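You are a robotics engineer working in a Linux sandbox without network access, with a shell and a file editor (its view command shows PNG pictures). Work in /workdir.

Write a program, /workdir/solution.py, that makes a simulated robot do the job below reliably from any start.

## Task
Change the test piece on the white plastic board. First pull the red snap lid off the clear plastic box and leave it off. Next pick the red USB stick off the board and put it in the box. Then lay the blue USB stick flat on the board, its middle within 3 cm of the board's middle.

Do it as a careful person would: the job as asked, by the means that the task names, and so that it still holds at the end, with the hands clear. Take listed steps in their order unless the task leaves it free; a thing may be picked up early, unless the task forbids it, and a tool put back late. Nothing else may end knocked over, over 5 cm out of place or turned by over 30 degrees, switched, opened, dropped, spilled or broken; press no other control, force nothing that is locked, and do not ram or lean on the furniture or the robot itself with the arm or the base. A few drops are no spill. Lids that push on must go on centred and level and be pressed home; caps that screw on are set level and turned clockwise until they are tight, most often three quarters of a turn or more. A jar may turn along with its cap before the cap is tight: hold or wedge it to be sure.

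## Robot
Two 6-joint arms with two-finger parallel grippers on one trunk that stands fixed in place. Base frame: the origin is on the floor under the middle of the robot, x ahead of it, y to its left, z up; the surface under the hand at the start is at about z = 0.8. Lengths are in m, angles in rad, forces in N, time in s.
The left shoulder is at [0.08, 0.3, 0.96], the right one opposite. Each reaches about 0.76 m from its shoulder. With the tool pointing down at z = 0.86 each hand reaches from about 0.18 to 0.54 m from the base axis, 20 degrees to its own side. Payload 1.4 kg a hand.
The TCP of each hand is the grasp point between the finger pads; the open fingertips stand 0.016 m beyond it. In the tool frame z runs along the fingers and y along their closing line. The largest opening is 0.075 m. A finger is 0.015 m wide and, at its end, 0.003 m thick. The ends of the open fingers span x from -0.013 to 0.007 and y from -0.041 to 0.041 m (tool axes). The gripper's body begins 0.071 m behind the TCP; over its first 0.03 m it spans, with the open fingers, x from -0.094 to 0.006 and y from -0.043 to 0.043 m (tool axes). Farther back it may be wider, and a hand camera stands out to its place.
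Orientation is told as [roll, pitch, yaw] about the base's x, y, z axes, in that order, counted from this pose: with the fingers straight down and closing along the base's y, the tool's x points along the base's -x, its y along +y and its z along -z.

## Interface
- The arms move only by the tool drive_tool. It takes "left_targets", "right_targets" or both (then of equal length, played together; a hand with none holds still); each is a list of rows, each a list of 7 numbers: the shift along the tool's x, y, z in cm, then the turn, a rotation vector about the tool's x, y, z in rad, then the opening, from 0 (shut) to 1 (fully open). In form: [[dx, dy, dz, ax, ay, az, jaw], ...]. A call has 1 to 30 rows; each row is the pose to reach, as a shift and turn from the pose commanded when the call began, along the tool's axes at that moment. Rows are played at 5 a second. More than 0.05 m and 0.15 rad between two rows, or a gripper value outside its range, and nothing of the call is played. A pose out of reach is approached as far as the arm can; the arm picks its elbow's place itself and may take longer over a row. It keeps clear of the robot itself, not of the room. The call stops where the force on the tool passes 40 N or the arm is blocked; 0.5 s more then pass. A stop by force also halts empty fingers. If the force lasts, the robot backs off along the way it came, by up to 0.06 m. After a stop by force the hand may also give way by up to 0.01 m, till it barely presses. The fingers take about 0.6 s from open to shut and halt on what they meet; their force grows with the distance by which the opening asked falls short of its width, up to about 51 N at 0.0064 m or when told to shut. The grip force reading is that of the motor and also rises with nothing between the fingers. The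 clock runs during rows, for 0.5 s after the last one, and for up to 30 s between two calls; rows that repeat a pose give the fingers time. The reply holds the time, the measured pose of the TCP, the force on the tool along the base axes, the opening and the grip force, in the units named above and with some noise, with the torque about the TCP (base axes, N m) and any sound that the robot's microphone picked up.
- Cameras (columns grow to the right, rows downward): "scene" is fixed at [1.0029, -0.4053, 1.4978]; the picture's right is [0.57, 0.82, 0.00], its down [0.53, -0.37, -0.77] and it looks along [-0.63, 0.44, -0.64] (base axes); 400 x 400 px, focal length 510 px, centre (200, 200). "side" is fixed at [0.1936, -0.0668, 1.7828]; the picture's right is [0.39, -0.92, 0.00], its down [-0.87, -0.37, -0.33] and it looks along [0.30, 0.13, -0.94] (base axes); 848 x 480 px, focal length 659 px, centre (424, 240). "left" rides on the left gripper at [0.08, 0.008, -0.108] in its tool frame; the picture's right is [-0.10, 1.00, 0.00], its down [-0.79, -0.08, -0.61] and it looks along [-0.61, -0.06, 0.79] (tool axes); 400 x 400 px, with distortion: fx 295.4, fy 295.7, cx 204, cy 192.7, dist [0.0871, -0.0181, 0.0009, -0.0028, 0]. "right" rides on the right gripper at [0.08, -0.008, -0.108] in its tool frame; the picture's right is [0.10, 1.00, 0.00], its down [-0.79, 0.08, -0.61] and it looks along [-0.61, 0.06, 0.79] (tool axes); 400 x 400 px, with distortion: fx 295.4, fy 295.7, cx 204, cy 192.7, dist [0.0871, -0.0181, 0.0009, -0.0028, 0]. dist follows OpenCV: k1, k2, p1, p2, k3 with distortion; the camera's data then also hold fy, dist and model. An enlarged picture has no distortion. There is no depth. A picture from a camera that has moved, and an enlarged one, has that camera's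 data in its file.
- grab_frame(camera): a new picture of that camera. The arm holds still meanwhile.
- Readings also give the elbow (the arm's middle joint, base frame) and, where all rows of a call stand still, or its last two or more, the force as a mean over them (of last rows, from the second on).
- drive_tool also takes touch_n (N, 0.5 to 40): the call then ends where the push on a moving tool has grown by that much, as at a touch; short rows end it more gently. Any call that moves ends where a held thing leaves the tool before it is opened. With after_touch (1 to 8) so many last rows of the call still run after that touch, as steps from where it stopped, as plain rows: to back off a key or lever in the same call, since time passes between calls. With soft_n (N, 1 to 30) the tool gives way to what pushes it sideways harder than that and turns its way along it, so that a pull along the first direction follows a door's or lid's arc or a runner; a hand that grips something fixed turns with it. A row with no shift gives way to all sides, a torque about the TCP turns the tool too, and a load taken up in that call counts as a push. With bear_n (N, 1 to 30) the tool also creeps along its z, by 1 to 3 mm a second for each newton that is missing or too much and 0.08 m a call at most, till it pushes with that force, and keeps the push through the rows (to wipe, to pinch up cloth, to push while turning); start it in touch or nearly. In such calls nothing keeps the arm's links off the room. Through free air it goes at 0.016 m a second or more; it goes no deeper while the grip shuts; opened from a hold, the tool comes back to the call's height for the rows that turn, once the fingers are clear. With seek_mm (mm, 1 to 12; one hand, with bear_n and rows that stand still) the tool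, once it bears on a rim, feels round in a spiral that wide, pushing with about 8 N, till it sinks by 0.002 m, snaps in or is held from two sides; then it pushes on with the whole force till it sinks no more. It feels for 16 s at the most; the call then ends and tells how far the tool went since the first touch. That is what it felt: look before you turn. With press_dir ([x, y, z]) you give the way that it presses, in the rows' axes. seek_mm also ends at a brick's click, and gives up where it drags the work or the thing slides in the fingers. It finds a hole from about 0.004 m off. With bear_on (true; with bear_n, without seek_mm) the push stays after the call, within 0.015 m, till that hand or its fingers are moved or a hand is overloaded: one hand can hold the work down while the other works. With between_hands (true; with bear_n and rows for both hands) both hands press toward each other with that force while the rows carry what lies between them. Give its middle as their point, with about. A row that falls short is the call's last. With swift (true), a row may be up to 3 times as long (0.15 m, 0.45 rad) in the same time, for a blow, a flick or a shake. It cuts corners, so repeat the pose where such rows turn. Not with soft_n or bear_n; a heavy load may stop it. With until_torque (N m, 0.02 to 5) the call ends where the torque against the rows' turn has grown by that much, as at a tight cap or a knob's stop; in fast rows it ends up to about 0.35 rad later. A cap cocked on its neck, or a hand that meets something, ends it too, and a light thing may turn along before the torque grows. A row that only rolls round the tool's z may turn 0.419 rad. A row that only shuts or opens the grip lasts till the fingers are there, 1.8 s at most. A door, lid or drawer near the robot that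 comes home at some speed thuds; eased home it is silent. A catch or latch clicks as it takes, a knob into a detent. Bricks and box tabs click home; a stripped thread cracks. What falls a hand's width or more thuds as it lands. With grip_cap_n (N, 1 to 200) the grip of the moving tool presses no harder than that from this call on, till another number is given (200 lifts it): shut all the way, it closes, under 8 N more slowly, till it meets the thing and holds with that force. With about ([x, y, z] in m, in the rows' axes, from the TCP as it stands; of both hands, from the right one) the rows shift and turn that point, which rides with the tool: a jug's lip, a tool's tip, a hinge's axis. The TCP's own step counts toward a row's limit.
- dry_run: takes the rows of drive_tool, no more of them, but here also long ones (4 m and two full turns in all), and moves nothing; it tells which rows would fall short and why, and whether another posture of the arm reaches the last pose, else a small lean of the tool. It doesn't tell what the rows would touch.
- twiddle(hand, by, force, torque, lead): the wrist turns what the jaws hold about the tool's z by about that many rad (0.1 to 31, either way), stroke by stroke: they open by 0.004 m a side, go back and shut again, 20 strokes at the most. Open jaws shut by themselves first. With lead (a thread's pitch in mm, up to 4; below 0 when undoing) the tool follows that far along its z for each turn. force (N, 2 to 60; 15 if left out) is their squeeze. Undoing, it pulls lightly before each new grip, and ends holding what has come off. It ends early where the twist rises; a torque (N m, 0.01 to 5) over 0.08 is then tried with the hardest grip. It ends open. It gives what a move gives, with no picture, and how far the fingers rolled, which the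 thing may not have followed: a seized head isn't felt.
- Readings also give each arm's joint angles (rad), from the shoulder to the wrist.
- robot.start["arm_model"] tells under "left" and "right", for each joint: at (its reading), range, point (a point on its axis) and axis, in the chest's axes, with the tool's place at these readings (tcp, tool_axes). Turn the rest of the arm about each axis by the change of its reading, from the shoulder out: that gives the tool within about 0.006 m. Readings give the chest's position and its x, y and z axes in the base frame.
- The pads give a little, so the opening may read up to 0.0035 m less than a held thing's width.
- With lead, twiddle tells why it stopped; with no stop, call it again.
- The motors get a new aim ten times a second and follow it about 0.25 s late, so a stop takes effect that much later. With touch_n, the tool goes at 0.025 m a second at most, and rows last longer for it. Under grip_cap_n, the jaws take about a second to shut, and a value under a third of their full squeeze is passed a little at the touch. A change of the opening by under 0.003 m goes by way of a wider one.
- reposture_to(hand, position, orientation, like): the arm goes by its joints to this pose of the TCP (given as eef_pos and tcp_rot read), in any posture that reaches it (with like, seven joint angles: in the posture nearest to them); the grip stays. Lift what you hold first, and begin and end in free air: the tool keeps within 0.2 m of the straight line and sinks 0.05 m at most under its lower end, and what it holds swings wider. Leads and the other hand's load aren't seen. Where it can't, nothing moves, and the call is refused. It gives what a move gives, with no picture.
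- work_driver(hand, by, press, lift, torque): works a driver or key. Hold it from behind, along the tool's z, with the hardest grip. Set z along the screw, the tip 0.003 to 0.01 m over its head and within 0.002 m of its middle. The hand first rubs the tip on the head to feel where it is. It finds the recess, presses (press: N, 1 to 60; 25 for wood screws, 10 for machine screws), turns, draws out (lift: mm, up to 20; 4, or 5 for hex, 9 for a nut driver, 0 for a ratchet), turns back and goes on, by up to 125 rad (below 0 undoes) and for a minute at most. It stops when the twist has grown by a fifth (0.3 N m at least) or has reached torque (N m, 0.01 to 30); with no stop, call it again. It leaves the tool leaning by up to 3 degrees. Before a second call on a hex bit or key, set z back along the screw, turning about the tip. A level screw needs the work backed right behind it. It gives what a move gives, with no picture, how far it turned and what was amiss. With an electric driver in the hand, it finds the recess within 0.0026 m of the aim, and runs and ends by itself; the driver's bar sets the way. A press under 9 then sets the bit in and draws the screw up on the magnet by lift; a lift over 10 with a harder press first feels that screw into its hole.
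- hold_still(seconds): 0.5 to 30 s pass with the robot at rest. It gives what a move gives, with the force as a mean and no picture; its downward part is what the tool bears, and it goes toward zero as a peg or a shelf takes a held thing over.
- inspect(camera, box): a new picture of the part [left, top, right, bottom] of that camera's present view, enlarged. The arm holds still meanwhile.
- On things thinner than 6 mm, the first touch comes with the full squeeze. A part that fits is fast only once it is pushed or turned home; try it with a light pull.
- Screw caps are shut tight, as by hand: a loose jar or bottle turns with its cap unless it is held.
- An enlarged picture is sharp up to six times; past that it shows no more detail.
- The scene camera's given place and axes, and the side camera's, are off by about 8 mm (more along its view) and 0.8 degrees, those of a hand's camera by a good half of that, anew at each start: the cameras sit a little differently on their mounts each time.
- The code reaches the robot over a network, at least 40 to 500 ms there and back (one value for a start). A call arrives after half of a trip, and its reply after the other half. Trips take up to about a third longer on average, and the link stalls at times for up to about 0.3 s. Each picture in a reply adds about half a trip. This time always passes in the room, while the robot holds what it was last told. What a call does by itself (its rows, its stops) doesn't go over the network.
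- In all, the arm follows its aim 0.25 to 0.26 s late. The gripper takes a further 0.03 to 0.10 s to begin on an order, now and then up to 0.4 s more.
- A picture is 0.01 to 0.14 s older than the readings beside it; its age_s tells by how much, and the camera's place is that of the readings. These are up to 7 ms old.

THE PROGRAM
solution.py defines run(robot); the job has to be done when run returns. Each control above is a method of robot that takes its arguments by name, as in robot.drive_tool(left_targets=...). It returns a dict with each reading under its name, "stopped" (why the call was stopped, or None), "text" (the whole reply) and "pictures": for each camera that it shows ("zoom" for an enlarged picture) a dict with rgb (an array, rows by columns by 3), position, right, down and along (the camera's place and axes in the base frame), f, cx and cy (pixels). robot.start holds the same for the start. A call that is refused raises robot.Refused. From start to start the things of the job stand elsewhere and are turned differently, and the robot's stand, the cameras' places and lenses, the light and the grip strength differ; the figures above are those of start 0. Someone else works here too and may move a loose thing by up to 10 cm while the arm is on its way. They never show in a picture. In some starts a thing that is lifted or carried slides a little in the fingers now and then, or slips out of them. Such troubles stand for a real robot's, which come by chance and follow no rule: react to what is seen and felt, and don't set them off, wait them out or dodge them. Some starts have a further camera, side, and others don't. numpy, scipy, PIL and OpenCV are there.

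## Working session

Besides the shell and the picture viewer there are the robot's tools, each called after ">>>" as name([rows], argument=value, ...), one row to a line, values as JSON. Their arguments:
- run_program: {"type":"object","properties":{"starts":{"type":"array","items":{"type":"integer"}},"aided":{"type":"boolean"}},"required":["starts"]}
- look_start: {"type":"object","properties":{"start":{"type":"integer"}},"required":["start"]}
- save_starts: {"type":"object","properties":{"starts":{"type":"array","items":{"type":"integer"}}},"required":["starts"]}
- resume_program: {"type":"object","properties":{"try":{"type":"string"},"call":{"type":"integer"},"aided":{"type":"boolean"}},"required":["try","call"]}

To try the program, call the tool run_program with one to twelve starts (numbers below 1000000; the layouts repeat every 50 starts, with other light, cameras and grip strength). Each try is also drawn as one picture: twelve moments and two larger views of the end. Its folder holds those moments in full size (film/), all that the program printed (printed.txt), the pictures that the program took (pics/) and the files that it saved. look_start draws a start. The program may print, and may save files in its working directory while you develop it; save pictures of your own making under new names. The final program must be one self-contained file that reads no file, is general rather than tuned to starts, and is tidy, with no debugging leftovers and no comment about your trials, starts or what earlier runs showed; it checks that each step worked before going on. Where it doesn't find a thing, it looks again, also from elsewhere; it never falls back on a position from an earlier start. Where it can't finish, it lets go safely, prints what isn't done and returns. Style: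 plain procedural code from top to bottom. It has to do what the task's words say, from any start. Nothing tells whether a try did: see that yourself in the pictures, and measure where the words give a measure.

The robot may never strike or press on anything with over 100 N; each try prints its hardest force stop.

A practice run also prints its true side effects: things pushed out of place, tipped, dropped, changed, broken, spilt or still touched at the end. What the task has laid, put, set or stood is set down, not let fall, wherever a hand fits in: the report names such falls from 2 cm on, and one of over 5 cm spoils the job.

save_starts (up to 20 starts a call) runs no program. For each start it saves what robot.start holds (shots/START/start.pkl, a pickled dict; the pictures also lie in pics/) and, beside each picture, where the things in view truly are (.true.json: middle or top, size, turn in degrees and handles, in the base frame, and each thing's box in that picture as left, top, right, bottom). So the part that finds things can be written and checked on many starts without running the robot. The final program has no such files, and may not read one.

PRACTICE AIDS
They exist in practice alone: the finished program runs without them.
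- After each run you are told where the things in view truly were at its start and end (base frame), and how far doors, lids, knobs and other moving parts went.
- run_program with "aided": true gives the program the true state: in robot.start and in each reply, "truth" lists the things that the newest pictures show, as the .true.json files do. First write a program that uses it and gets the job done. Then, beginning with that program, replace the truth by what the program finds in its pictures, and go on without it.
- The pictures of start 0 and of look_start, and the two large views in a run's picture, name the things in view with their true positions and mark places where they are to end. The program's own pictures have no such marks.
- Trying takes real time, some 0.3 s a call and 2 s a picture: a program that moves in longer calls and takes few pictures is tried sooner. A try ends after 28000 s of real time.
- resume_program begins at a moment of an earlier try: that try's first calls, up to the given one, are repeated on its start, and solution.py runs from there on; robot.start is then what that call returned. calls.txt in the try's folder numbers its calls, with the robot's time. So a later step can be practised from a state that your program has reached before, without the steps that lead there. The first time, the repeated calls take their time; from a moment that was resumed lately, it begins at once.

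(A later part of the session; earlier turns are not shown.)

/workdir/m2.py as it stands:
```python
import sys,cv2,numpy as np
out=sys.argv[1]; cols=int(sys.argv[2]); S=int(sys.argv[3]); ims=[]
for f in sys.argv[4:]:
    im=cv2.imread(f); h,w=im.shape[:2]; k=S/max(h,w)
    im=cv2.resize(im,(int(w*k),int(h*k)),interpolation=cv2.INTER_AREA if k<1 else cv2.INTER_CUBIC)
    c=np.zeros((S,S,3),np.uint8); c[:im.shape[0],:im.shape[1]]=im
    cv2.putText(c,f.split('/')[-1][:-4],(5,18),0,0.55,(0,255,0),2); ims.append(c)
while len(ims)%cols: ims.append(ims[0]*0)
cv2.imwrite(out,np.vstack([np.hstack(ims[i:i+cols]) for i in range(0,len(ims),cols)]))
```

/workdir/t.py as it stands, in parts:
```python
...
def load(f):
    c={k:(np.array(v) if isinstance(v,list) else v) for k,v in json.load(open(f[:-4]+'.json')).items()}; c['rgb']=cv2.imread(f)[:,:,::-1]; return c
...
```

View /workdir/v/a.png

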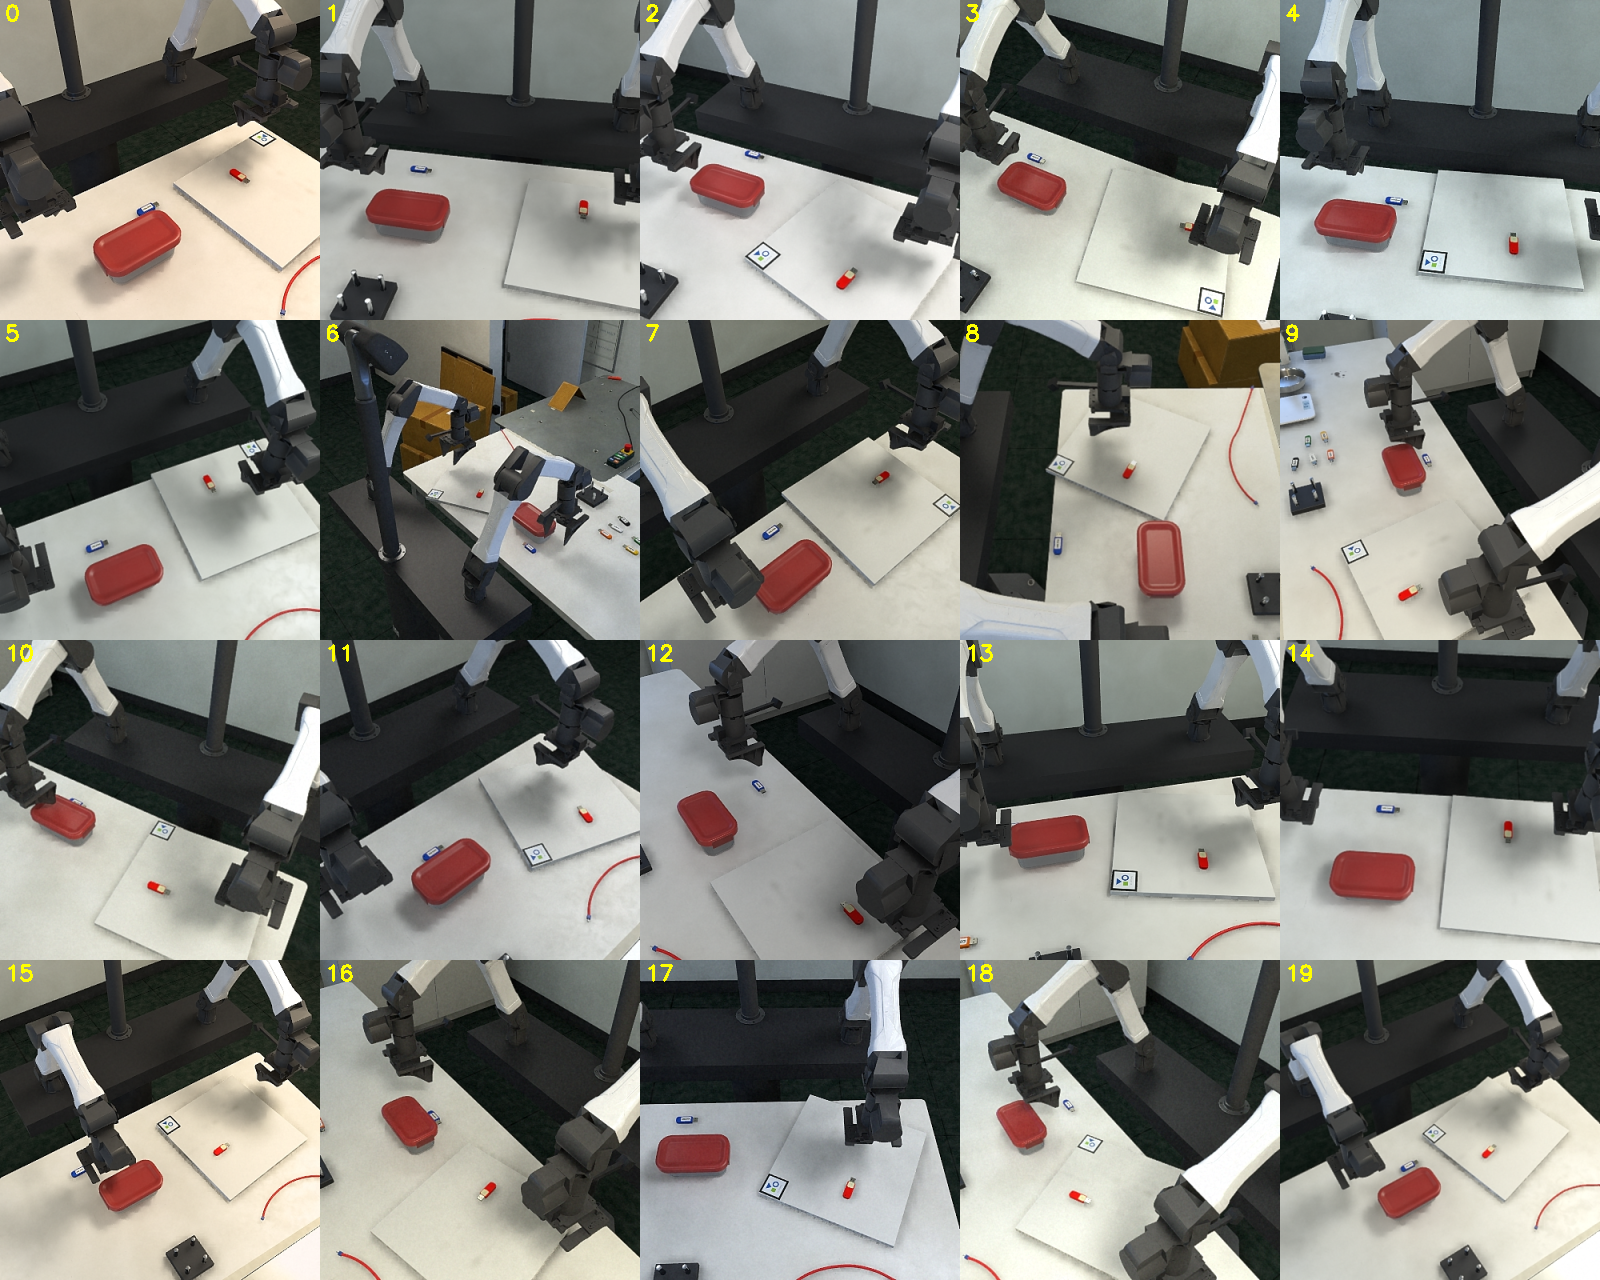

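View /workdir/v/b.png

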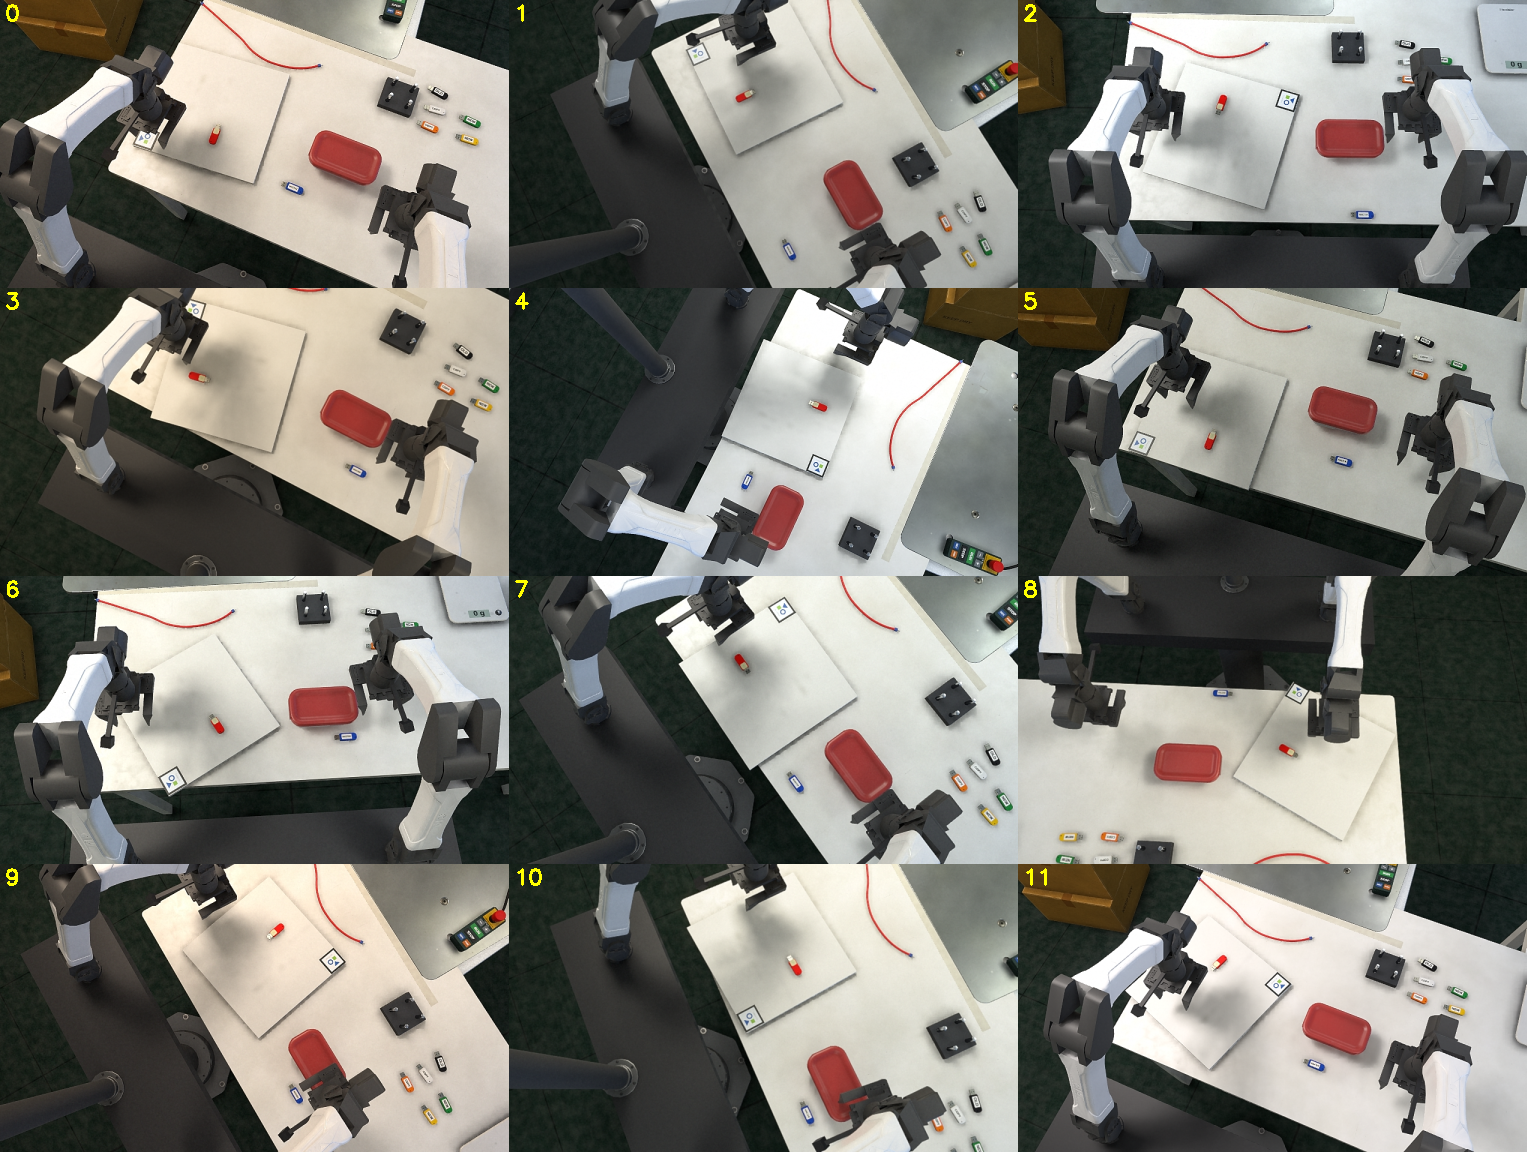

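```bash
cd /workdir; python - <<'E'
import pickle, numpy as np
np.set_printoptions(precision=4,suppress=True,linewidth=160)
s=pickle.load(open('shots/0/start.pkl','rb'))
print([k for k in s])
m=s['arm_model']['right']
for k in m: print(k,np.array(m[k]).tolist())
print([k for k in s['arm_model']])
C=[];
for i in range(60):
    s=pickle.load(open(f'shots/{i}/start.pkl','rb'))
    C.append(np.r_[s['chest position'],np.array(s['chest axes'])[0],s['pictures']['scene']['position'],s['pictures']['scene']['f'],s['pictures']['right']['f'],s['pictures']['right']['cx'],s['pictures']['right']['cy']])
C=np.array(C);print(C.min(0));print(C.max(0))
print({k:(v if k!='rgb' else v.shape) for k,v in s['pictures']['right'].items()})
E
cat mk.sh; grep -c . runs/014_start17/printed.txt; tail -22 runs/014_start17/printed.txt | cut -c1-250
```

```text
['stopped', 'text', 'time', 'left_eef_pos', 'left_tcp_rot', 'left_contact_force', 'left_moment', 'left_finger_gap', 'left_gripper_force', 'left_joint angles', 'left_elbow', 'right_eef_pos', 'right_tcp_rot', 'right_contact_force', 'right_moment', 'right_finger_gap', 'right_gripper_force', 'right_joint angles', 'right_elbow', 'chest position', 'chest axes', 'pictures', 'arm_model']
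at [0.00454, 0.47281, 0.0, 1.60867, 1.0568, 1.57656, -0.00262]
range [[-2.58309, 3.01942], [-1.53589, 2.05949], [0.0, 0.0], [0.03491, 3.05433], [-1.53589, 1.53589], [0.03491, 3.10669], [-2.05949, 2.05949]]
point [[0.06, -0.3, -0.0409], [0.08, -0.2999, 0.0], [0.08, -0.2999, 0.0], [0.2002, -0.2993, 0.235], [0.4433, -0.2982, 0.1676], [0.483, -0.2981, 0.0937], [0.4436, -0.2985, 0.0583]]
axis [[0.0, 0.0, 1.0], [-0.0045, 1.0, 0.0], [0.0, 0.0, 0.0], [-0.0045, 1.0, 0.0], [-0.0045, 1.0, 0.0], [-1.0, -0.0045, -0.0032], [0.0033, -0.0058, -1.0]]
slides [False, False, False, False, False, False, False]
tcp [0.4001, -0.2995, -0.0728]
tool_axes [[-1.0, -0.0071, -0.0032], [-0.0071, 1.0, -0.0059], [0.0033, -0.0058, -1.0]]
['left', 'right']
[ -0.0002  -0.0002   0.9598   1.       0.       0.      -0.5737  -0.9785   1.4098 423.5    295.4    204.     192.7   ]
[  0.0002   0.0002   0.9602   1.       0.       0.       1.4699   0.6541   1.963  549.5    295.4    204.     192.7   ]
{'position': array([ 0.3166, -0.3076,  0.9934]), 'right': array([-0.1059,  0.9944, -0.0061]), 'down': array([0.7877, 0.0877, 0.6098]), 'along': array([ 0.6069,  0.0598, -0.7925]), 'f': 295.4, 'cx': 204.0, 'cy': 192.7, 'fy': 295.7, 'dist': array([ 0.0871, -0.0181,  0.0009, -0.0028,  0.    ]), 'model': 'radial', 'age_s': 0.036, 'rgb': (400, 400, 3)}
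#!/bin/bash
cat /workdir/lib.py "$@" > /workdir/solution.py
29
 TRUE [('sample', [0.417, -0.035, 0.932], -93.0, 45), ('lid', [0.417, -0.056, 0.952], -93.0, 45)]
 left t=19.1 p=[0.4167, 0.1198, 1.0238] rot=[  0.1 -64.6 -89.6] F=[0.3, 1.3, 1.0] M=[0.09, 0.11, 0.02] gap=0.075 gf=0.0 stop=None
 left t=21.2 p=[0.4165, 0.0629, 0.9764] rot=[ -0.7 -65.  -89.4] F=[-4.5, -0.2, 0.2] M=[-0.04, -0.02, 0.0] gap=0.075 gf=0.1 stop=None
 left t=23.1 p=[0.4176, 0.0508, 0.9661] rot=[ -0.4 -65.1 -89.6] F=[0.7, 1.0, 2.6] M=[-0.03, -0.02, -0.06] gap=0.075 gf=0.0 stop=None
 TRUE [('sample', [0.417, -0.035, 0.932], -93.0, 45), ('lid', [0.417, -0.056, 0.952], -93.0, 45)]
 left t=24.7 p=[0.4172, 0.0347, 0.9494] rot=[  0.9 -65.  -91. ] F=[-2.4, 2.1, 1.7] M=[0.0, 0.07, -0.06] gap=0.075 gf=0.1 stop=None
 TRUE [('sample', [0.417, -0.035, 0.932], -93.0, 45), ('lid', [0.417, -0.056, 0.952], -93.0, 45)]
 left t=25.9 p=[0.4172, 0.0256, 0.9409] rot=[  0.  -65.  -89.8] F=[0.1, 1.6, 1.2] M=[-0.04, 0.01, -0.02] gap=0.075 gf=0.1 stop=None
 TRUE [('sample', [0.417, -0.036, 0.932], -93.0, 45), ('lid', [0.417, -0.056, 0.952], -93.0, 45)]
 left t=27.1 p=[0.4166, 0.0169, 0.9336] rot=[  0.2 -65.  -90.1] F=[0.4, 0.8, 2.8] M=[0.0, 0.03, -0.05] gap=0.075 gf=0.1 stop=None
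 TRUE [('sample', [0.417, -0.036, 0.932], -93.0, 45), ('lid', [0.417, -0.056, 0.952], -93.0, 45)]
 left t=29.1 p=[0.4167, 0.0164, 0.9328] rot=[  0.1 -65.1 -90.1] F=[-2.9, 1.1, 1.7] M=[0.04, -0.01, 0.02] gap=0.0733 gf=53.2 stop=None
 TRUE [('sample', [0.417, -0.036, 0.931], -93.0, 45), ('lid', [0.417, -0.057, 0.952], -93.0, 45)]
 right t=30.2 p=[0.3786, -0.0518, 0.9884] rot=[  0.2 -44.7  89.6] F=[-0.6, 2.3, -3.3] M=[-0.09, -0.13, -0.16] gap=0.0109 gf=53.1 stop=None
 left t=30.2 p=[0.4176, 0.018, 0.9326] rot=[  0.  -65.2 -89.9] F=[-0.8, -0.6, 2.3] M=[0.15, 0.13, 0.25] gap=0.0733 gf=52.9 stop=None
 TRUE [('sample', [0.417, -0.036, 0.931], -94.0, 45), ('lid', [0.417, -0.057, 0.952], -94.0, 45)]
 right t=31.0 p=[0.3771, -0.0535, 0.9894] rot=[  1.  -45.   89.3] F=[-3.2, 3.3, -5.8] M=[-0.12, -0.18, -0.22] gap=0.0109 gf=53.1 stop=None
 left t=31.0 p=[0.4166, 0.0169, 0.9331] rot=[ -0.2 -66.  -90.2] F=[1.4, -2.8, 4.1] M=[0.18, 0.28, 0.33] gap=0.0733 gf=52.6 stop=None
 TRUE [('sample', [0.415, -0.038, 0.932], -94.0, 45), ('lid', [0.415, -0.058, 0.953], -94.0, 45)]
 right t=31.9 p=[0.3812, -0.0621, 1.0017] rot=[ -0.4 -45.4  89.8] F=[1.0, 1.5, -1.4] M=[-0.07, -0.02, -0.1] gap=0.0109 gf=52.7 stop=None heard: pop
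 left t=31.9 p=[0.4149, 0.0283, 0.9156] rot=[ -2.6 -64.8 -87.5] F=[4.2, -1.0, 0.0] M=[-0.01, 0.12, -0.02] gap=0.0733 gf=52.9 stop=None heard: pop
 TRUE [('sample', [0.414, -0.026, 0.913], -95.0, 46), ('lid', [0.42, -0.068, 0.966], -94.0, 46)]
```

```bash
cd /workdir; ls runs/014_start17/pics | grep png; python m2.py v/a.png 4 400 runs/014_start17/pics/0[0-9][1-9]*.png runs/014_start17/pics/0[1-9]0*.png 2>&1 | tail -1
```

```text
000_left.png
000_right.png
000_scene.png
000_side.png
017_left.png
018_zoom.png
019_zoom.png
025_left.png
026_zoom.png
028_left.png
029_zoom.png
034_left.png
035_zoom.png
AttributeError: 'NoneType' object has no attribute 'shape'
```

View /workdir/v/a.png

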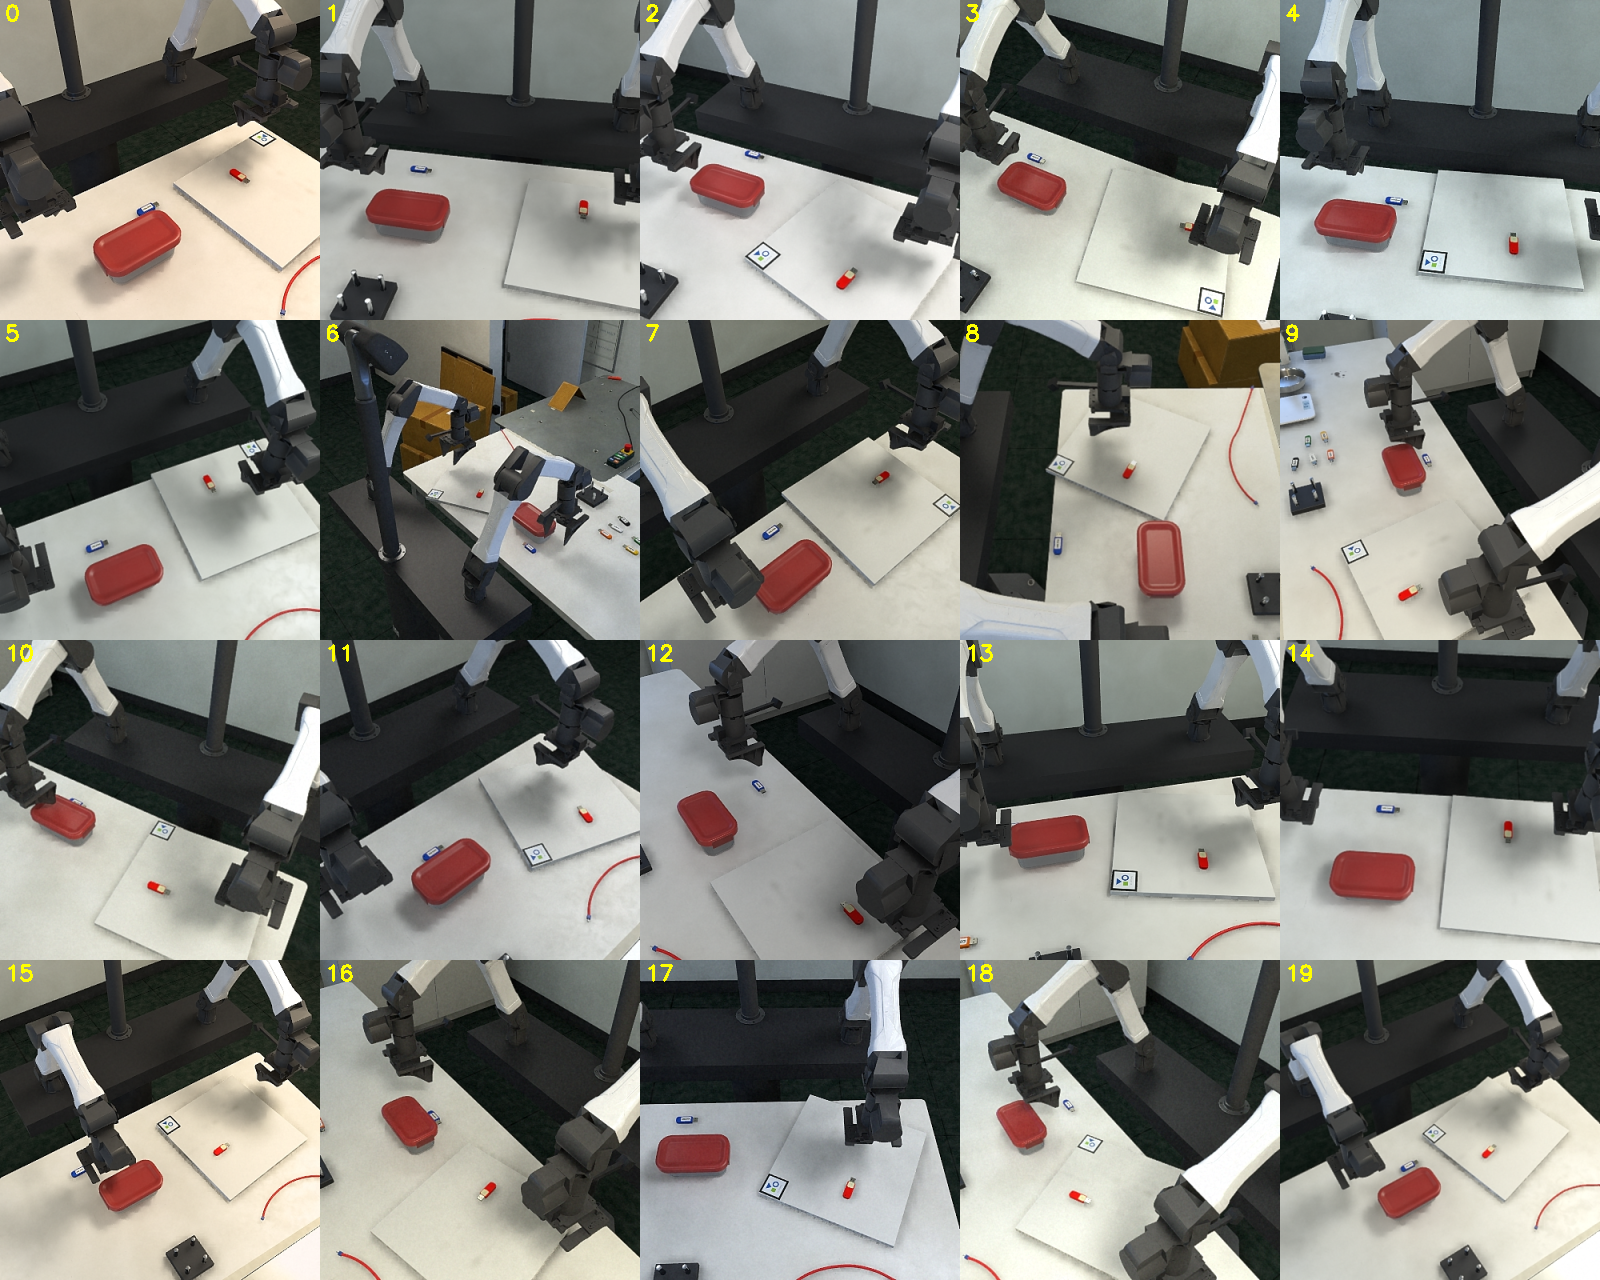

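```bash
mkdir -p /workdir/src; cd /workdir/src; cat > a_motion.py <<'E'
import cv2
import numpy as np
from scipy.optimize import least_squares
from scipy.spatial.transform import Rotation

TABLE = 0.800
BOARD_TOP = 0.813
OPENING = 0.075
HANDS = ("left", "right")
SIDE = {"left": 1.0, "right": -1.0}

state = {}


# ---------------------------------------------------------------- frames

def frame(position=(0, 0, 0), roll=0.0, pitch=0.0, yaw=0.0):
    """Rigid frame as a 4 x 4 matrix; angles in degrees."""
    T = np.eye(4)
    T[:3, :3] = Rotation.from_euler("xyz", [roll, pitch, yaw], degrees=True).as_matrix()
    T[:3, 3] = position
    return T


def tool(position, pitch=0.0, yaw=0.0, roll=0.0):
    """Pose of a hand; with no angles the fingers point straight down."""
    return frame(position, roll, pitch, yaw) @ np.diag([-1.0, 1.0, -1.0, 1.0])


def shifted(T, offset):
    return frame(offset) @ T


def raised(T, height):
    return shifted(T, (0, 0, height))


def at_height(T, z):
    return raised(T, z - T[2, 3])


def apply(T, points):
    return np.asarray(points) @ T[:3, :3].T + T[:3, 3]


def inv(T):
    return np.linalg.inv(T)


def turn_matrix(vector):
    return cv2.Rodrigues(np.asarray(vector, float))[0]


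def turn_vector(R):
    return Rotation.from_matrix(R).as_rotvec()


def heading(T):
    """Turn of a frame about the vertical, in degrees."""
    return np.degrees(np.arctan2(T[1, 0] - T[0, 1], T[0, 0] + T[1, 1]))


def length(vector):
    return float(np.linalg.norm(vector))


# ---------------------------------------------------------------- the arms

def call(name, **arguments):
    reply = getattr(state["robot"], name)(**arguments)
    state["now"].update({key: value for key, value in reply.items() if key != "pictures"})
    return reply


def pose(hand):
    roll, pitch, yaw = np.degrees(state["now"][hand + "_tcp_rot"])
    return tool(state["now"][hand + "_eef_pos"], pitch, yaw, roll)


def gap(hand):
    return state["now"][hand + "_finger_gap"]


def joints(hand):
    return np.array(state["now"][hand + "_joint angles"], float)


def forward(hand, angles):
    """Tool pose at these joint angles, and its Jacobian."""
    model = state["robot"].start["arm_model"][hand]
    R = np.array(state["now"]["chest axes"], float).T
    t = np.array(state["now"]["chest position"], float)
    axes, points = [], []
    for axis, point, at, angle in zip(model["axis"], model["point"], model["at"], angles):
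        axes.append(R @ axis)
        points.append(R @ point + t)
        R = R @ turn_matrix(np.multiply(axis, angle - at))
        t = points[-1] - R @ point
    T = np.eye(4)
    T[:3, :3] = R @ np.array(model["tool_axes"]).T
    T[:3, 3] = R @ model["tcp"] + t
    return T, np.vstack([np.cross(axes, T[:3, 3] - np.array(points)).T, np.array(axes).T])


def solve(hand, goal):
    """Joint angles for a pose and their least distance from a limit; (None, -1) if out of reach."""
    model = state["robot"].start["arm_model"][hand]
    low, high = np.array(model["range"], float).T
    free = high > low
    towards = goal[:3, 3] - np.array(state["now"]["chest position"]) - model["point"][0]
    swing = np.arctan2(towards[1], towards[0])
    roll = (swing - np.arctan2(-goal[0, 1], goal[1, 1]) + np.pi) % (2 * np.pi) - np.pi
    angles = np.clip([swing, 0.5, 0.0, 1.5, 0.9, 1.57, roll], low, high)
    weight = np.array([1, 1, 1, 0.2, 0.2, 0.2])
    for _ in range(40):
        T, J = forward(hand, angles)
        miss = weight * np.r_[goal[:3, 3] - T[:3, 3], turn_vector(goal[:3, :3] @ T[:3, :3].T)]
        if length(miss) < 3e-4:
            return angles, float(np.minimum(angles - low, high - angles)[free].min())
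        J = J * weight[:, None]
        step = J.T @ np.linalg.solve(J @ J.T + 1e-4 * np.eye(6), miss)
        angles = np.clip(angles + step / max(1.0, np.abs(step).max() / 0.4), low, high)
    return None, -1.0


def slack(hand, poses):
    """How far the joints stay from their limits at all of these poses (rad); below 0 if out of reach."""
    least = np.inf
    for goal in poses:
        least = min(least, solve(hand, goal)[1])
        if least < 0:
            break
    return least


def rows(hand, path):
    here = inv(pose(hand))
    steps = [here @ goal for goal in path]
    return [[*map(float, 100 * s[:3, 3]), *map(float, turn_vector(s[:3, :3])), state["jaw"][hand]] for s in steps]


def straight(start, goal, step):
    """Poses along a straight line, easing in and out."""
    turn = turn_vector(start[:3, :3].T @ goal[:3, :3])
    shift = goal[:3, 3] - start[:3, 3]
    path = []
    for share in eased(max(length(shift) / step, length(turn) / min(0.11, 5 * step))):
        T = shifted(start, share * shift)
        T[:3, :3] = start[:3, :3] @ turn_matrix(share * turn)
        path.append(T)
    return path


def eased(count):
    """Shares of a way, in steps of at most 1 / count, the first and last ones shorter."""
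    steps = np.ones(max(1, int(np.ceil(count))))
    if len(steps) > 2:
        steps = np.r_[0.4, steps, 0.6, 0.25]
    return np.cumsum(steps) / steps.sum()


def follow(hand, path, **options):
    """Play a path; returns why it was stopped, or None."""
    while path:
        part, path = path[:28], path[28:]
        stopped = call("drive_tool", **{hand + "_targets": rows(hand, part)}, **options)["stopped"]
        if stopped:
            return stopped
        if path:
            path = straight(pose(hand), path[0], 0.03) + path[1:]
    return None


def move(hand, goal, step=0.02, **options):
    return follow(hand, straight(pose(hand), goal, step), **options)


def settle(hand, goal, within=0.002, step=0.015):
    """Go straight to a pose and correct what the soft joints leave over."""
    for _ in range(3):
        error = inv(pose(hand)) @ goal
        if length(error[:3, 3]) < within and length(turn_vector(error[:3, :3])) < 0.03:
            break
        move(hand, goal, step)


def travel(hand, goal, step=0.03):
    """Go through free air joint by joint, so that the wrist turns the way it can."""
    end = solve(hand, goal)[0]
    if end is None:
        return move(hand, goal, step)
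    begin = joints(hand)
    way = [forward(hand, begin + share * (end - begin))[0] for share in np.linspace(0, 1, 9)]
    longest = max(max(length(b[:3, 3] - a[:3, 3]) / step,
                      length(turn_vector(a[:3, :3].T @ b[:3, :3])) / min(0.11, 5 * step))
                  for a, b in zip(way, way[1:]))
    here = pose(hand)
    path = []
    for share in eased(8 * longest):
        T = forward(hand, begin + share * (end - begin))[0]
        T = shifted(T, (1 - share) * (here[:3, 3] - way[0][:3, 3]))
        path.append(at_height(T, max(T[2, 3], min(here[2, 3], goal[2, 3]))))
    return follow(hand, path)


def set_jaw(hand, opening, **options):
    state["jaw"][hand] = float(min(1.0, opening / OPENING))
    return call("drive_tool", **{hand + "_targets": [[0, 0, 0, 0, 0, 0, state["jaw"][hand]]] * 3}, **options)


def lower(hand, goal, early, late, force=7):
    """Sink till the hand touches something, from `early` over the goal to `late` under it."""
    for _ in range(4):
        if not move(hand, raised(goal, -late), 0.004, touch_n=force):
            return False
        if pose(hand)[2, 3] < goal[2, 3] + early:
            return True
    return True
E
cat > /workdir/reach.py <<'E'
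import sys,pickle,types,time; sys.path.insert(0,'/workdir/src')
from a_motion import *
s=pickle.load(open('/workdir/shots/0/start.pkl','rb'))
state.update(robot=types.SimpleNamespace(start=s),now=dict(s),jaw={'left':1.,'right':1.})
if __name__=='__main__':
    t=time.time()
    for z in (0.815,0.90,0.95):
      print('z',z)
      for pitch,yaw in ((0,90),(-22,0),(-22,45),(-22,90),(-22,135),(-22,-45),(-22,-90),(-35,45),(-10,90)):
        out=[]
        for az in (0,30,60):
            ok=[r for r in np.arange(0.1,0.75,0.02) if solve('right',tool((0.06+r*np.cos(np.radians(az)),-0.3+r*np.sin(np.radians(az)),z),pitch,yaw))[1]>0.08]
            out.append('%.2f-%.2f'%(min(ok),max(ok)) if ok else '  --     ')
        print(pitch,yaw,out)
    print(time.time()-t)
E
cd /workdir; python reach.py
```

```text
z 0.815
0 90 ['0.10-0.52', '0.10-0.50', '0.10-0.48']
-22 0 ['0.12-0.56', '0.12-0.56', '0.10-0.54']
-22 45 ['0.10-0.56', '0.12-0.56', '0.12-0.56']
-22 90 ['0.10-0.52', '0.10-0.54', '0.12-0.56']
-22 135 ['  --     ', '0.18-0.50', '0.10-0.52']
-22 -45 ['0.10-0.56', '0.10-0.52', '0.18-0.50']
-22 -90 ['0.10-0.52', '  --     ', '  --     ']
-35 45 ['0.14-0.60', '0.20-0.62', '0.20-0.62']
-10 90 ['0.10-0.52', '0.10-0.52', '0.10-0.52']
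z 0.9
0 90 ['0.10-0.48', '0.10-0.46', '0.10-0.44']
-22 0 ['0.10-0.54', '0.10-0.54', '0.10-0.52']
-22 45 ['0.10-0.52', '0.10-0.54', '0.10-0.54']
-22 90 ['0.10-0.48', '0.10-0.52', '0.10-0.54']
-22 135 ['  --     ', '0.18-0.44', '0.10-0.50']
-22 -45 ['0.10-0.52', '0.10-0.50', '0.18-0.44']
-22 -90 ['0.10-0.48', '  --     ', '  --     ']
-35 45 ['0.10-0.56', '0.10-0.60', '0.10-0.60']
-10 90 ['0.10-0.48', '0.10-0.48', '0.10-0.48']
z 0.95
0 90 ['0.10-0.44', '0.10-0.42', '0.10-0.40']
-22 0 ['0.10-0.52', '0.10-0.52', '0.10-0.48']
-22 45 ['0.10-0.50', '0.10-0.52', '0.10-0.52']
-22 90 ['0.12-0.42', '0.10-0.48', '0.10-0.52']
-22 135 ['  --     ', '0.18-0.36', '0.10-0.46']
-22 -45 ['0.10-0.50', '0.12-0.46', '0.18-0.36']
-22 -90 ['0.14-0.42', '  --     ', '  --     ']
-35 45 ['0.10-0.54', '0.10-0.58', '0.10-0.58']
-10 90 ['0.10-0.44', '0.10-0.44', '0.10-0.46']
15.172198057174683
```

```bash
cd /workdir; cat > lay.py <<'E'
import json,glob,numpy as np
def layout(i):
    T={}
    for f in sorted(glob.glob(f'/workdir/shots/{i}/pics/*.true.json')):
        for t in json.load(open(f))['things']: T[(t['name'],tuple(t['centre']))]=t
    g=lambda n:[t for t in T.values() if t['name']==n]
    us=g('usb stick')
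    return dict(box=g('sample box')[0],board=g('white plastic board')[0],red=[u for u in us if u['centre'][2]>0.81][0],blue=min([u for u in us if u['centre'][2]<0.81],key=lambda u:u['centre'][0]),plate=(g('camera target plate') or [None])[0])
E
cat > t2.py <<'E'
from reach import *
from lay import layout
for i in range(50):
    L=layout(i); b=L['box']['centre']; out=[]
    for v in (0.03,0.0):
      for pitch in (0,-10):
        for lean in range(0,30,2):
            T=frame((b[0]-0.043,b[1]+v,0.882),pitch=-lean)@tool((0,0,0),pitch,90)
            if slack('right',[T,raised(T,0.02)])>0.03: break
        out.append(lean)
    if max(out): print(i,b[:2],out)
E
python t2.py
```

```text
0 [0.55, -0.152] [2, 0, 0, 0]
8 [0.55, -0.069] [12, 6, 8, 2]
12 [0.592, -0.17] [8, 4, 6, 2]
14 [0.55, -0.117] [6, 0, 2, 0]
20 [0.55, -0.114] [6, 0, 2, 0]
25 [0.541, -0.12] [4, 0, 0, 0]
30 [0.558, -0.17] [2, 0, 0, 0]
35 [0.55, -0.078] [10, 4, 6, 2]
39 [0.55, -0.092] [8, 2, 4, 0]
43 [0.543, -0.12] [4, 0, 2, 0]
46 [0.55, -0.161] [2, 0, 0, 0]
```

```bash
cd /workdir/src; cat > x_aided.py <<'E'


import pickle
np.set_printoptions(precision=4, suppress=True, linewidth=170)
LOG = []
def say(tag, *hands):
    r = state["now"]
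    for h in hands or HANDS:
        print(f"{tag} {h[0]} t={r['time']} p={r[h+'_eef_pos']} rot={np.round(np.degrees(r[h+'_tcp_rot']),1)} F={r[h+'_contact_force']} gap={r[h+'_finger_gap']} stop={str(r['stopped'])[:60]}", *[l for l in r['text'].split('\n') if l.startswith('heard')])
def true(name):
    return [t for t in state["now"]["truth"] if t["name"] == name]
def tr(tag):
    print(tag, "TRUE", [(t['name'][:6], t['centre'], t['yaw'], t['tilt']) for t in state['now']['truth'] if t['name'] in ('lid', 'sample box') or t['name'] == 'usb stick' and t['centre'][0] < 0.62 and t['centre'][1] > -0.4])
def snap(tag, cam):
    r = call("grab_frame", camera=cam)
    LOG.append(dict(tag=tag, cam=cam, pic=r["pictures"][cam], now=dict(state["now"])))
    return r["pictures"][cam]
def true_box():
    t = true("sample box")[0]
    return frame((*t["centre"][:2], TABLE), yaw=(t["yaw"] + 180) % 180 - 90)
def true_stick(near):
    t = min(true("usb stick"), key=lambda t: length(np.subtract(t["centre"], near)))
    return frame((*t["centre"][:2], t["centre"][2] - 0.0045), yaw=t["yaw"])

RIM = tool((-0.043, 0.03, 0.082), 0, 90)
WALL = frame((-0.040, 0.0, 0.060), pitch=-4) @ tool((0, 0, 0), 0, 90)
BOTTOM = tool((0, 0.025, 0.006), -110, -90) @ frame((0.007, 0, -0.016))
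SHOWN = frame((0.38, -0.05, 0.98), roll=45) @ frame(-RIM[:3, 3])
PARK = {h: tool((0.27, SIDE[h] * 0.55, 0.99), -5, 0) for h in HANDS}

def leaned(hand, goal, axis=None, margin=0.04):
    out = goal[:2, 3] - (0.06, 0.3 * SIDE[hand])
    if axis is None:
        axis = np.r_[out[1], -out[0], 0] / length(out)
    for angle in np.radians(np.arange(0, 46, 3)):
        T = goal.copy()
        T[:3, :3] = turn_matrix(angle * axis) @ goal[:3, :3]
        if solve(hand, T)[1] > margin:
            break
    return T

def park(hand):
    T = pose(hand)
    if T[2, 3] < 0.94:
        move(hand, leaned(hand, at_height(T, 0.95)))
    travel(hand, PARK[hand])

def grasps(stick):
    return [(abs(p + 22) / 100, stick @ tool((0, 0, 0.017), p, y)) for p in (-22, -10, -34) for y in (0, 180)]
def drops(box):
    return [(abs(p + 22) / 100 + abs(y) / 100 + abs(v), box @ tool((0, v, 0.02), p, s * 90 + y)) for p in (-22, -34) for s in (1, -1) for y in (0, -12, 12) for v in (0, -0.02 * s)]
def lays(spot):
    return [(abs(p + 22) / 100, tool((*spot[:2], spot[2] + 0.017), p, y)) for p in (-22, -34) for y in range(-90, 91, 30)]
def best(hand, options):
    top = (-9, None)
    for cost, T in sorted(options, key=lambda o: o[0]):
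        if 0.3 - cost <= top[0]:
            break
        s = slack(hand, [T, raised(T, 0.05)])
        if s > 0.05 and min(s, 0.3) - cost > top[0]:
            top = (min(s, 0.3) - cost, T)
    return top

def pick(hand, stick, tag):
    G = best(hand, grasps(stick))[1]
    set_jaw(hand, 0.04)
    travel(hand, leaned(hand, at_height(G, 0.93))); snap(tag + "_hi", hand)
    stick = true_stick(stick[:3, 3])
    G = best(hand, grasps(stick))[1]
    settle(hand, raised(G, 0.06)); snap(tag + "_mid", hand)
    settle(hand, raised(G, 0.025)); snap(tag + "_lo", hand); say(tag + " over", hand)
    print("touch", lower(hand, G, 0.008, 0.03), G[:3, 3]); say(tag + " down", hand); snap(tag + "_down", hand)
    set_jaw(hand, 0); say(tag + " shut", hand)
    move(hand, raised(pose(hand), 0.04))
    move(hand, leaned(hand, at_height(pose(hand), 0.92))); say(tag + " up", hand); snap(tag + "_held", hand); tr(tag)

def put(hand, P, tag, over):
    travel(hand, leaned(hand, at_height(P, 0.92))); snap(tag + "_hi", hand)
    settle(hand, leaned(hand, raised(P, over))); snap(tag + "_lo", hand)
    settle(hand, raised(P, min(over, 0.045)))
    print("touch", lower(hand, P, 0.008, 0.025), P[:3, 3]); say(tag + " down", hand); tr(tag)
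    set_jaw(hand, 0.029); tr(tag)
    move(hand, raised(pose(hand), 0.05))
    move(hand, leaned(hand, at_height(pose(hand), 0.93))); snap(tag + "_after", hand); tr(tag)

def carry(stick, options, tag, over, avoid):
    plans = [(min(best(h, grasps(stick))[0], best(h, options)[0]), h) for h in HANDS]
    print(tag, plans)
    score, hand = max(plans)
    if score < -5:
        first = max(HANDS, key=lambda h: best(h, grasps(stick))[0])
        hand = max(HANDS, key=lambda h: best(h, options)[0])
        board = state["board"]
        spots = []
        for x in np.arange(0.32, 0.46, 0.02):
            for y in np.arange(-0.12, 0.13, 0.02):
                edge = np.abs(apply(inv(board), (x, y, TABLE))[:2]).max() - 0.165
                if abs(edge) > 0.05 and all(length(np.subtract((x, y), a[:2, 3])) > d for a, d in avoid):
                    spots.append((length((x - 0.34, y)), (x, y, TABLE if edge > 0 else BOARD_TOP)))
        spot = min(spots)[1]
        print("relay", first, hand, spot)
        pick(first, stick, tag + "R")
        put(first, tool(np.add(spot, (0, 0, 0.017)), -22, 0), tag + "Rput", 0.03)
        park(first)
        stick = true_stick(spot)
    pick(hand, stick, tag)
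    put(hand, best(hand, options)[1], tag + "put", over)
    park(hand)

def job():
    for h in HANDS:
        snap("start", h)
        park(h)
        snap("park", h)
    snap("survey", "scene"); snap("survey", "side")
    b = true("white plastic board")[0]
    state["board"] = frame((*b["centre"][:2], BOARD_TOP), yaw=b["yaw"])
    red = true_stick(max(true("usb stick"), key=lambda t: t["centre"][2])["centre"])
    blue = true_stick(min([t for t in true("usb stick") if t["centre"][2] < 0.81], key=lambda t: t["centre"][0])["centre"])
    box = true_box(); tr("survey")
    set_jaw("right", 0.04)
    travel("right", leaned("right", box @ tool((-0.043, -0.02, 0.16), 0, 90))); snap("lid_hi", "right")
    box = true_box()
    G = leaned("right", raised(box @ RIM, 0.025), -box[:3, 1])
    settle("right", G); snap("lid_lo", "right"); say("over", "right")
    print("touch", lower("right", raised(G, -0.025), 0.008, 0.025)); say("down", "right"); snap("lid_down", "right")
    set_jaw("right", 0); say("pinch", "right"); tr("pinch"); snap("lid_pinch", "right")
    move("right", leaned("right", shifted(pose("right"), (-0.01, 0, 0.05))), 0.012); say("lifted", "right"); tr("lifted"); snap("lid_lifted", "right")
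    travel("right", SHOWN @ RIM, 0.018); settle("right", SHOWN @ RIM); say("shown", "right"); tr("shown"); snap("lid_shown", "right")
    snap("shown", "scene"); snap("shown", "side")
    t = true("sample box")[0]
    held = SHOWN.copy(); held[:3, 3] = np.array(t["centre"]) - 0.0305 * held[:3, 2]
    print("held offset", held[:3, 3] - SHOWN[:3, 3])
    travel("left", held @ frame((0, 0.16, 0)) @ BOTTOM); snap("bot_160", "left")
    for v in (0.11, 0.065, 0.03):
        settle("left", held @ frame((0, v, 0)) @ BOTTOM); snap("bot_%d" % (v * 1000), "left")
    move("left", held @ BOTTOM, 0.006); snap("bot_0", "left"); say("in")
    set_jaw("left", 0); say("bottom"); tr("bottom"); snap("bot_shut", "left")
    in_left = inv(pose("left")) @ pose("right") @ inv(RIM)
    up = held[:3, 2]
    popped = False
    for k in range(8):
        r = call("drive_tool", right_targets=rows("right", [shifted(pose("right"), 0.006 * up)]), left_targets=rows("left", [shifted(pose("left"), -0.006 * up)]))
        say("pull"); 
        popped = "pop" in r["text"]
        if popped or gap("right") < 0.004 or gap("left") < 0.05:
            break
    tr("pulled"); snap("popped", "left"); snap("popped", "right")
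    if not popped:
        print("RESULT no pop"); return
    move("right", shifted(pose("right"), 0.03 * up))
    spot = frame((0.40, min(box[1, 3], blue[1, 3] + 0.04) - 0.25, TABLE - 0.043), yaw=-20)
    L = spot @ RIM
    travel("right", at_height(L, 0.93), 0.02); snap("lid_carry", "right")
    settle("right", raised(L, 0.025))
    print("touch", lower("right", L, 0.008, 0.025), L[:3, 3]); say("lid down", "right"); tr("lid down")
    set_jaw("right", 0.04); move("right", at_height(pose("right"), 0.95)); tr("lid left"); snap("lid_left", "right")
    held = pose("left") @ in_left
    set_jaw("right", 0.05)
    travel("right", held @ frame((0, 0, 0.09)) @ WALL); snap("wall_hi", "right"); snap("wall_hi", "left")
    settle("right", held @ frame((0, 0, 0.035)) @ WALL); snap("wall_lo", "right")
    move("right", held @ WALL, 0.008); say("wall in"); tr("wall in")
    set_jaw("right", 0); say("wall"); tr("wall"); snap("wall", "right")
    set_jaw("left", OPENING)
    move("left", held @ frame((0, 0.03, -0.015)) @ BOTTOM, 0.008)
    move("left", held @ frame((0, 0.13, -0.02)) @ BOTTOM); say("left out"); tr("left out")
    travel("left", PARK["left"])
    away = apply(inv(box), blue[:3, 3])
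    home = box @ frame((np.clip(0.095 + away[0], -0.02 if box[0, 3] > 0.52 else 0.0, 0.025), 0, 0))
    W = leaned("right", raised(home @ WALL, 0.025), -home[:3, 1])
    travel("right", leaned("right", raised(W, 0.04), -home[:3, 1]), 0.02); snap("box_carry", "right")
    settle("right", W)
    print("touch", lower("right", raised(W, -0.025), 0.008, 0.025), W[:3, 3]); say("box down", "right"); tr("box down")
    placed = pose("right") @ inv(WALL)
    home = frame((*placed[:2, 3], TABLE), yaw=heading(placed)); print("home", home[:3, 3], heading(home))
    set_jaw("right", 0.03); tr("box left")
    move("right", leaned("right", raised(pose("right"), 0.045), -home[:3, 1]))
    move("right", leaned("right", home @ tool((-0.03, -0.02, 0.16), 0, 90))); snap("box_left", "right")
    park("right"); tr("parked")
    snap("survey2", "scene"); snap("survey2", "side")
    red = true_stick(red[:3, 3]); blue = true_stick(blue[:3, 3])
    carry(red, drops(home), "red", 0.075, [(home, 0.16), (blue, 0.09)])
    snap("survey3", "scene"); snap("survey3", "side")
    blue = true_stick(blue[:3, 3])
    carry(blue, lays(state["board"][:3, 3]), "blue", 0.03, [(home, 0.16)])
    snap("survey4", "scene"); snap("survey4", "side"); tr("end")
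    print("RESULT done", true_stick(state["board"][:3, 3])[:3, 3] - state["board"][:3, 3])

def run(robot):
    state.update(robot=robot, now=dict(robot.start), jaw={h: 1.0 for h in HANDS})
    try:
        job()
    except Exception:
        import traceback; print("RESULT", traceback.format_exc())
    pickle.dump(LOG, open("log.pkl", "wb"))
E
cat a_motion.py x_aided.py > ../solution.py; cd ..; python -c "import solution"
```

```text
(no output)
```

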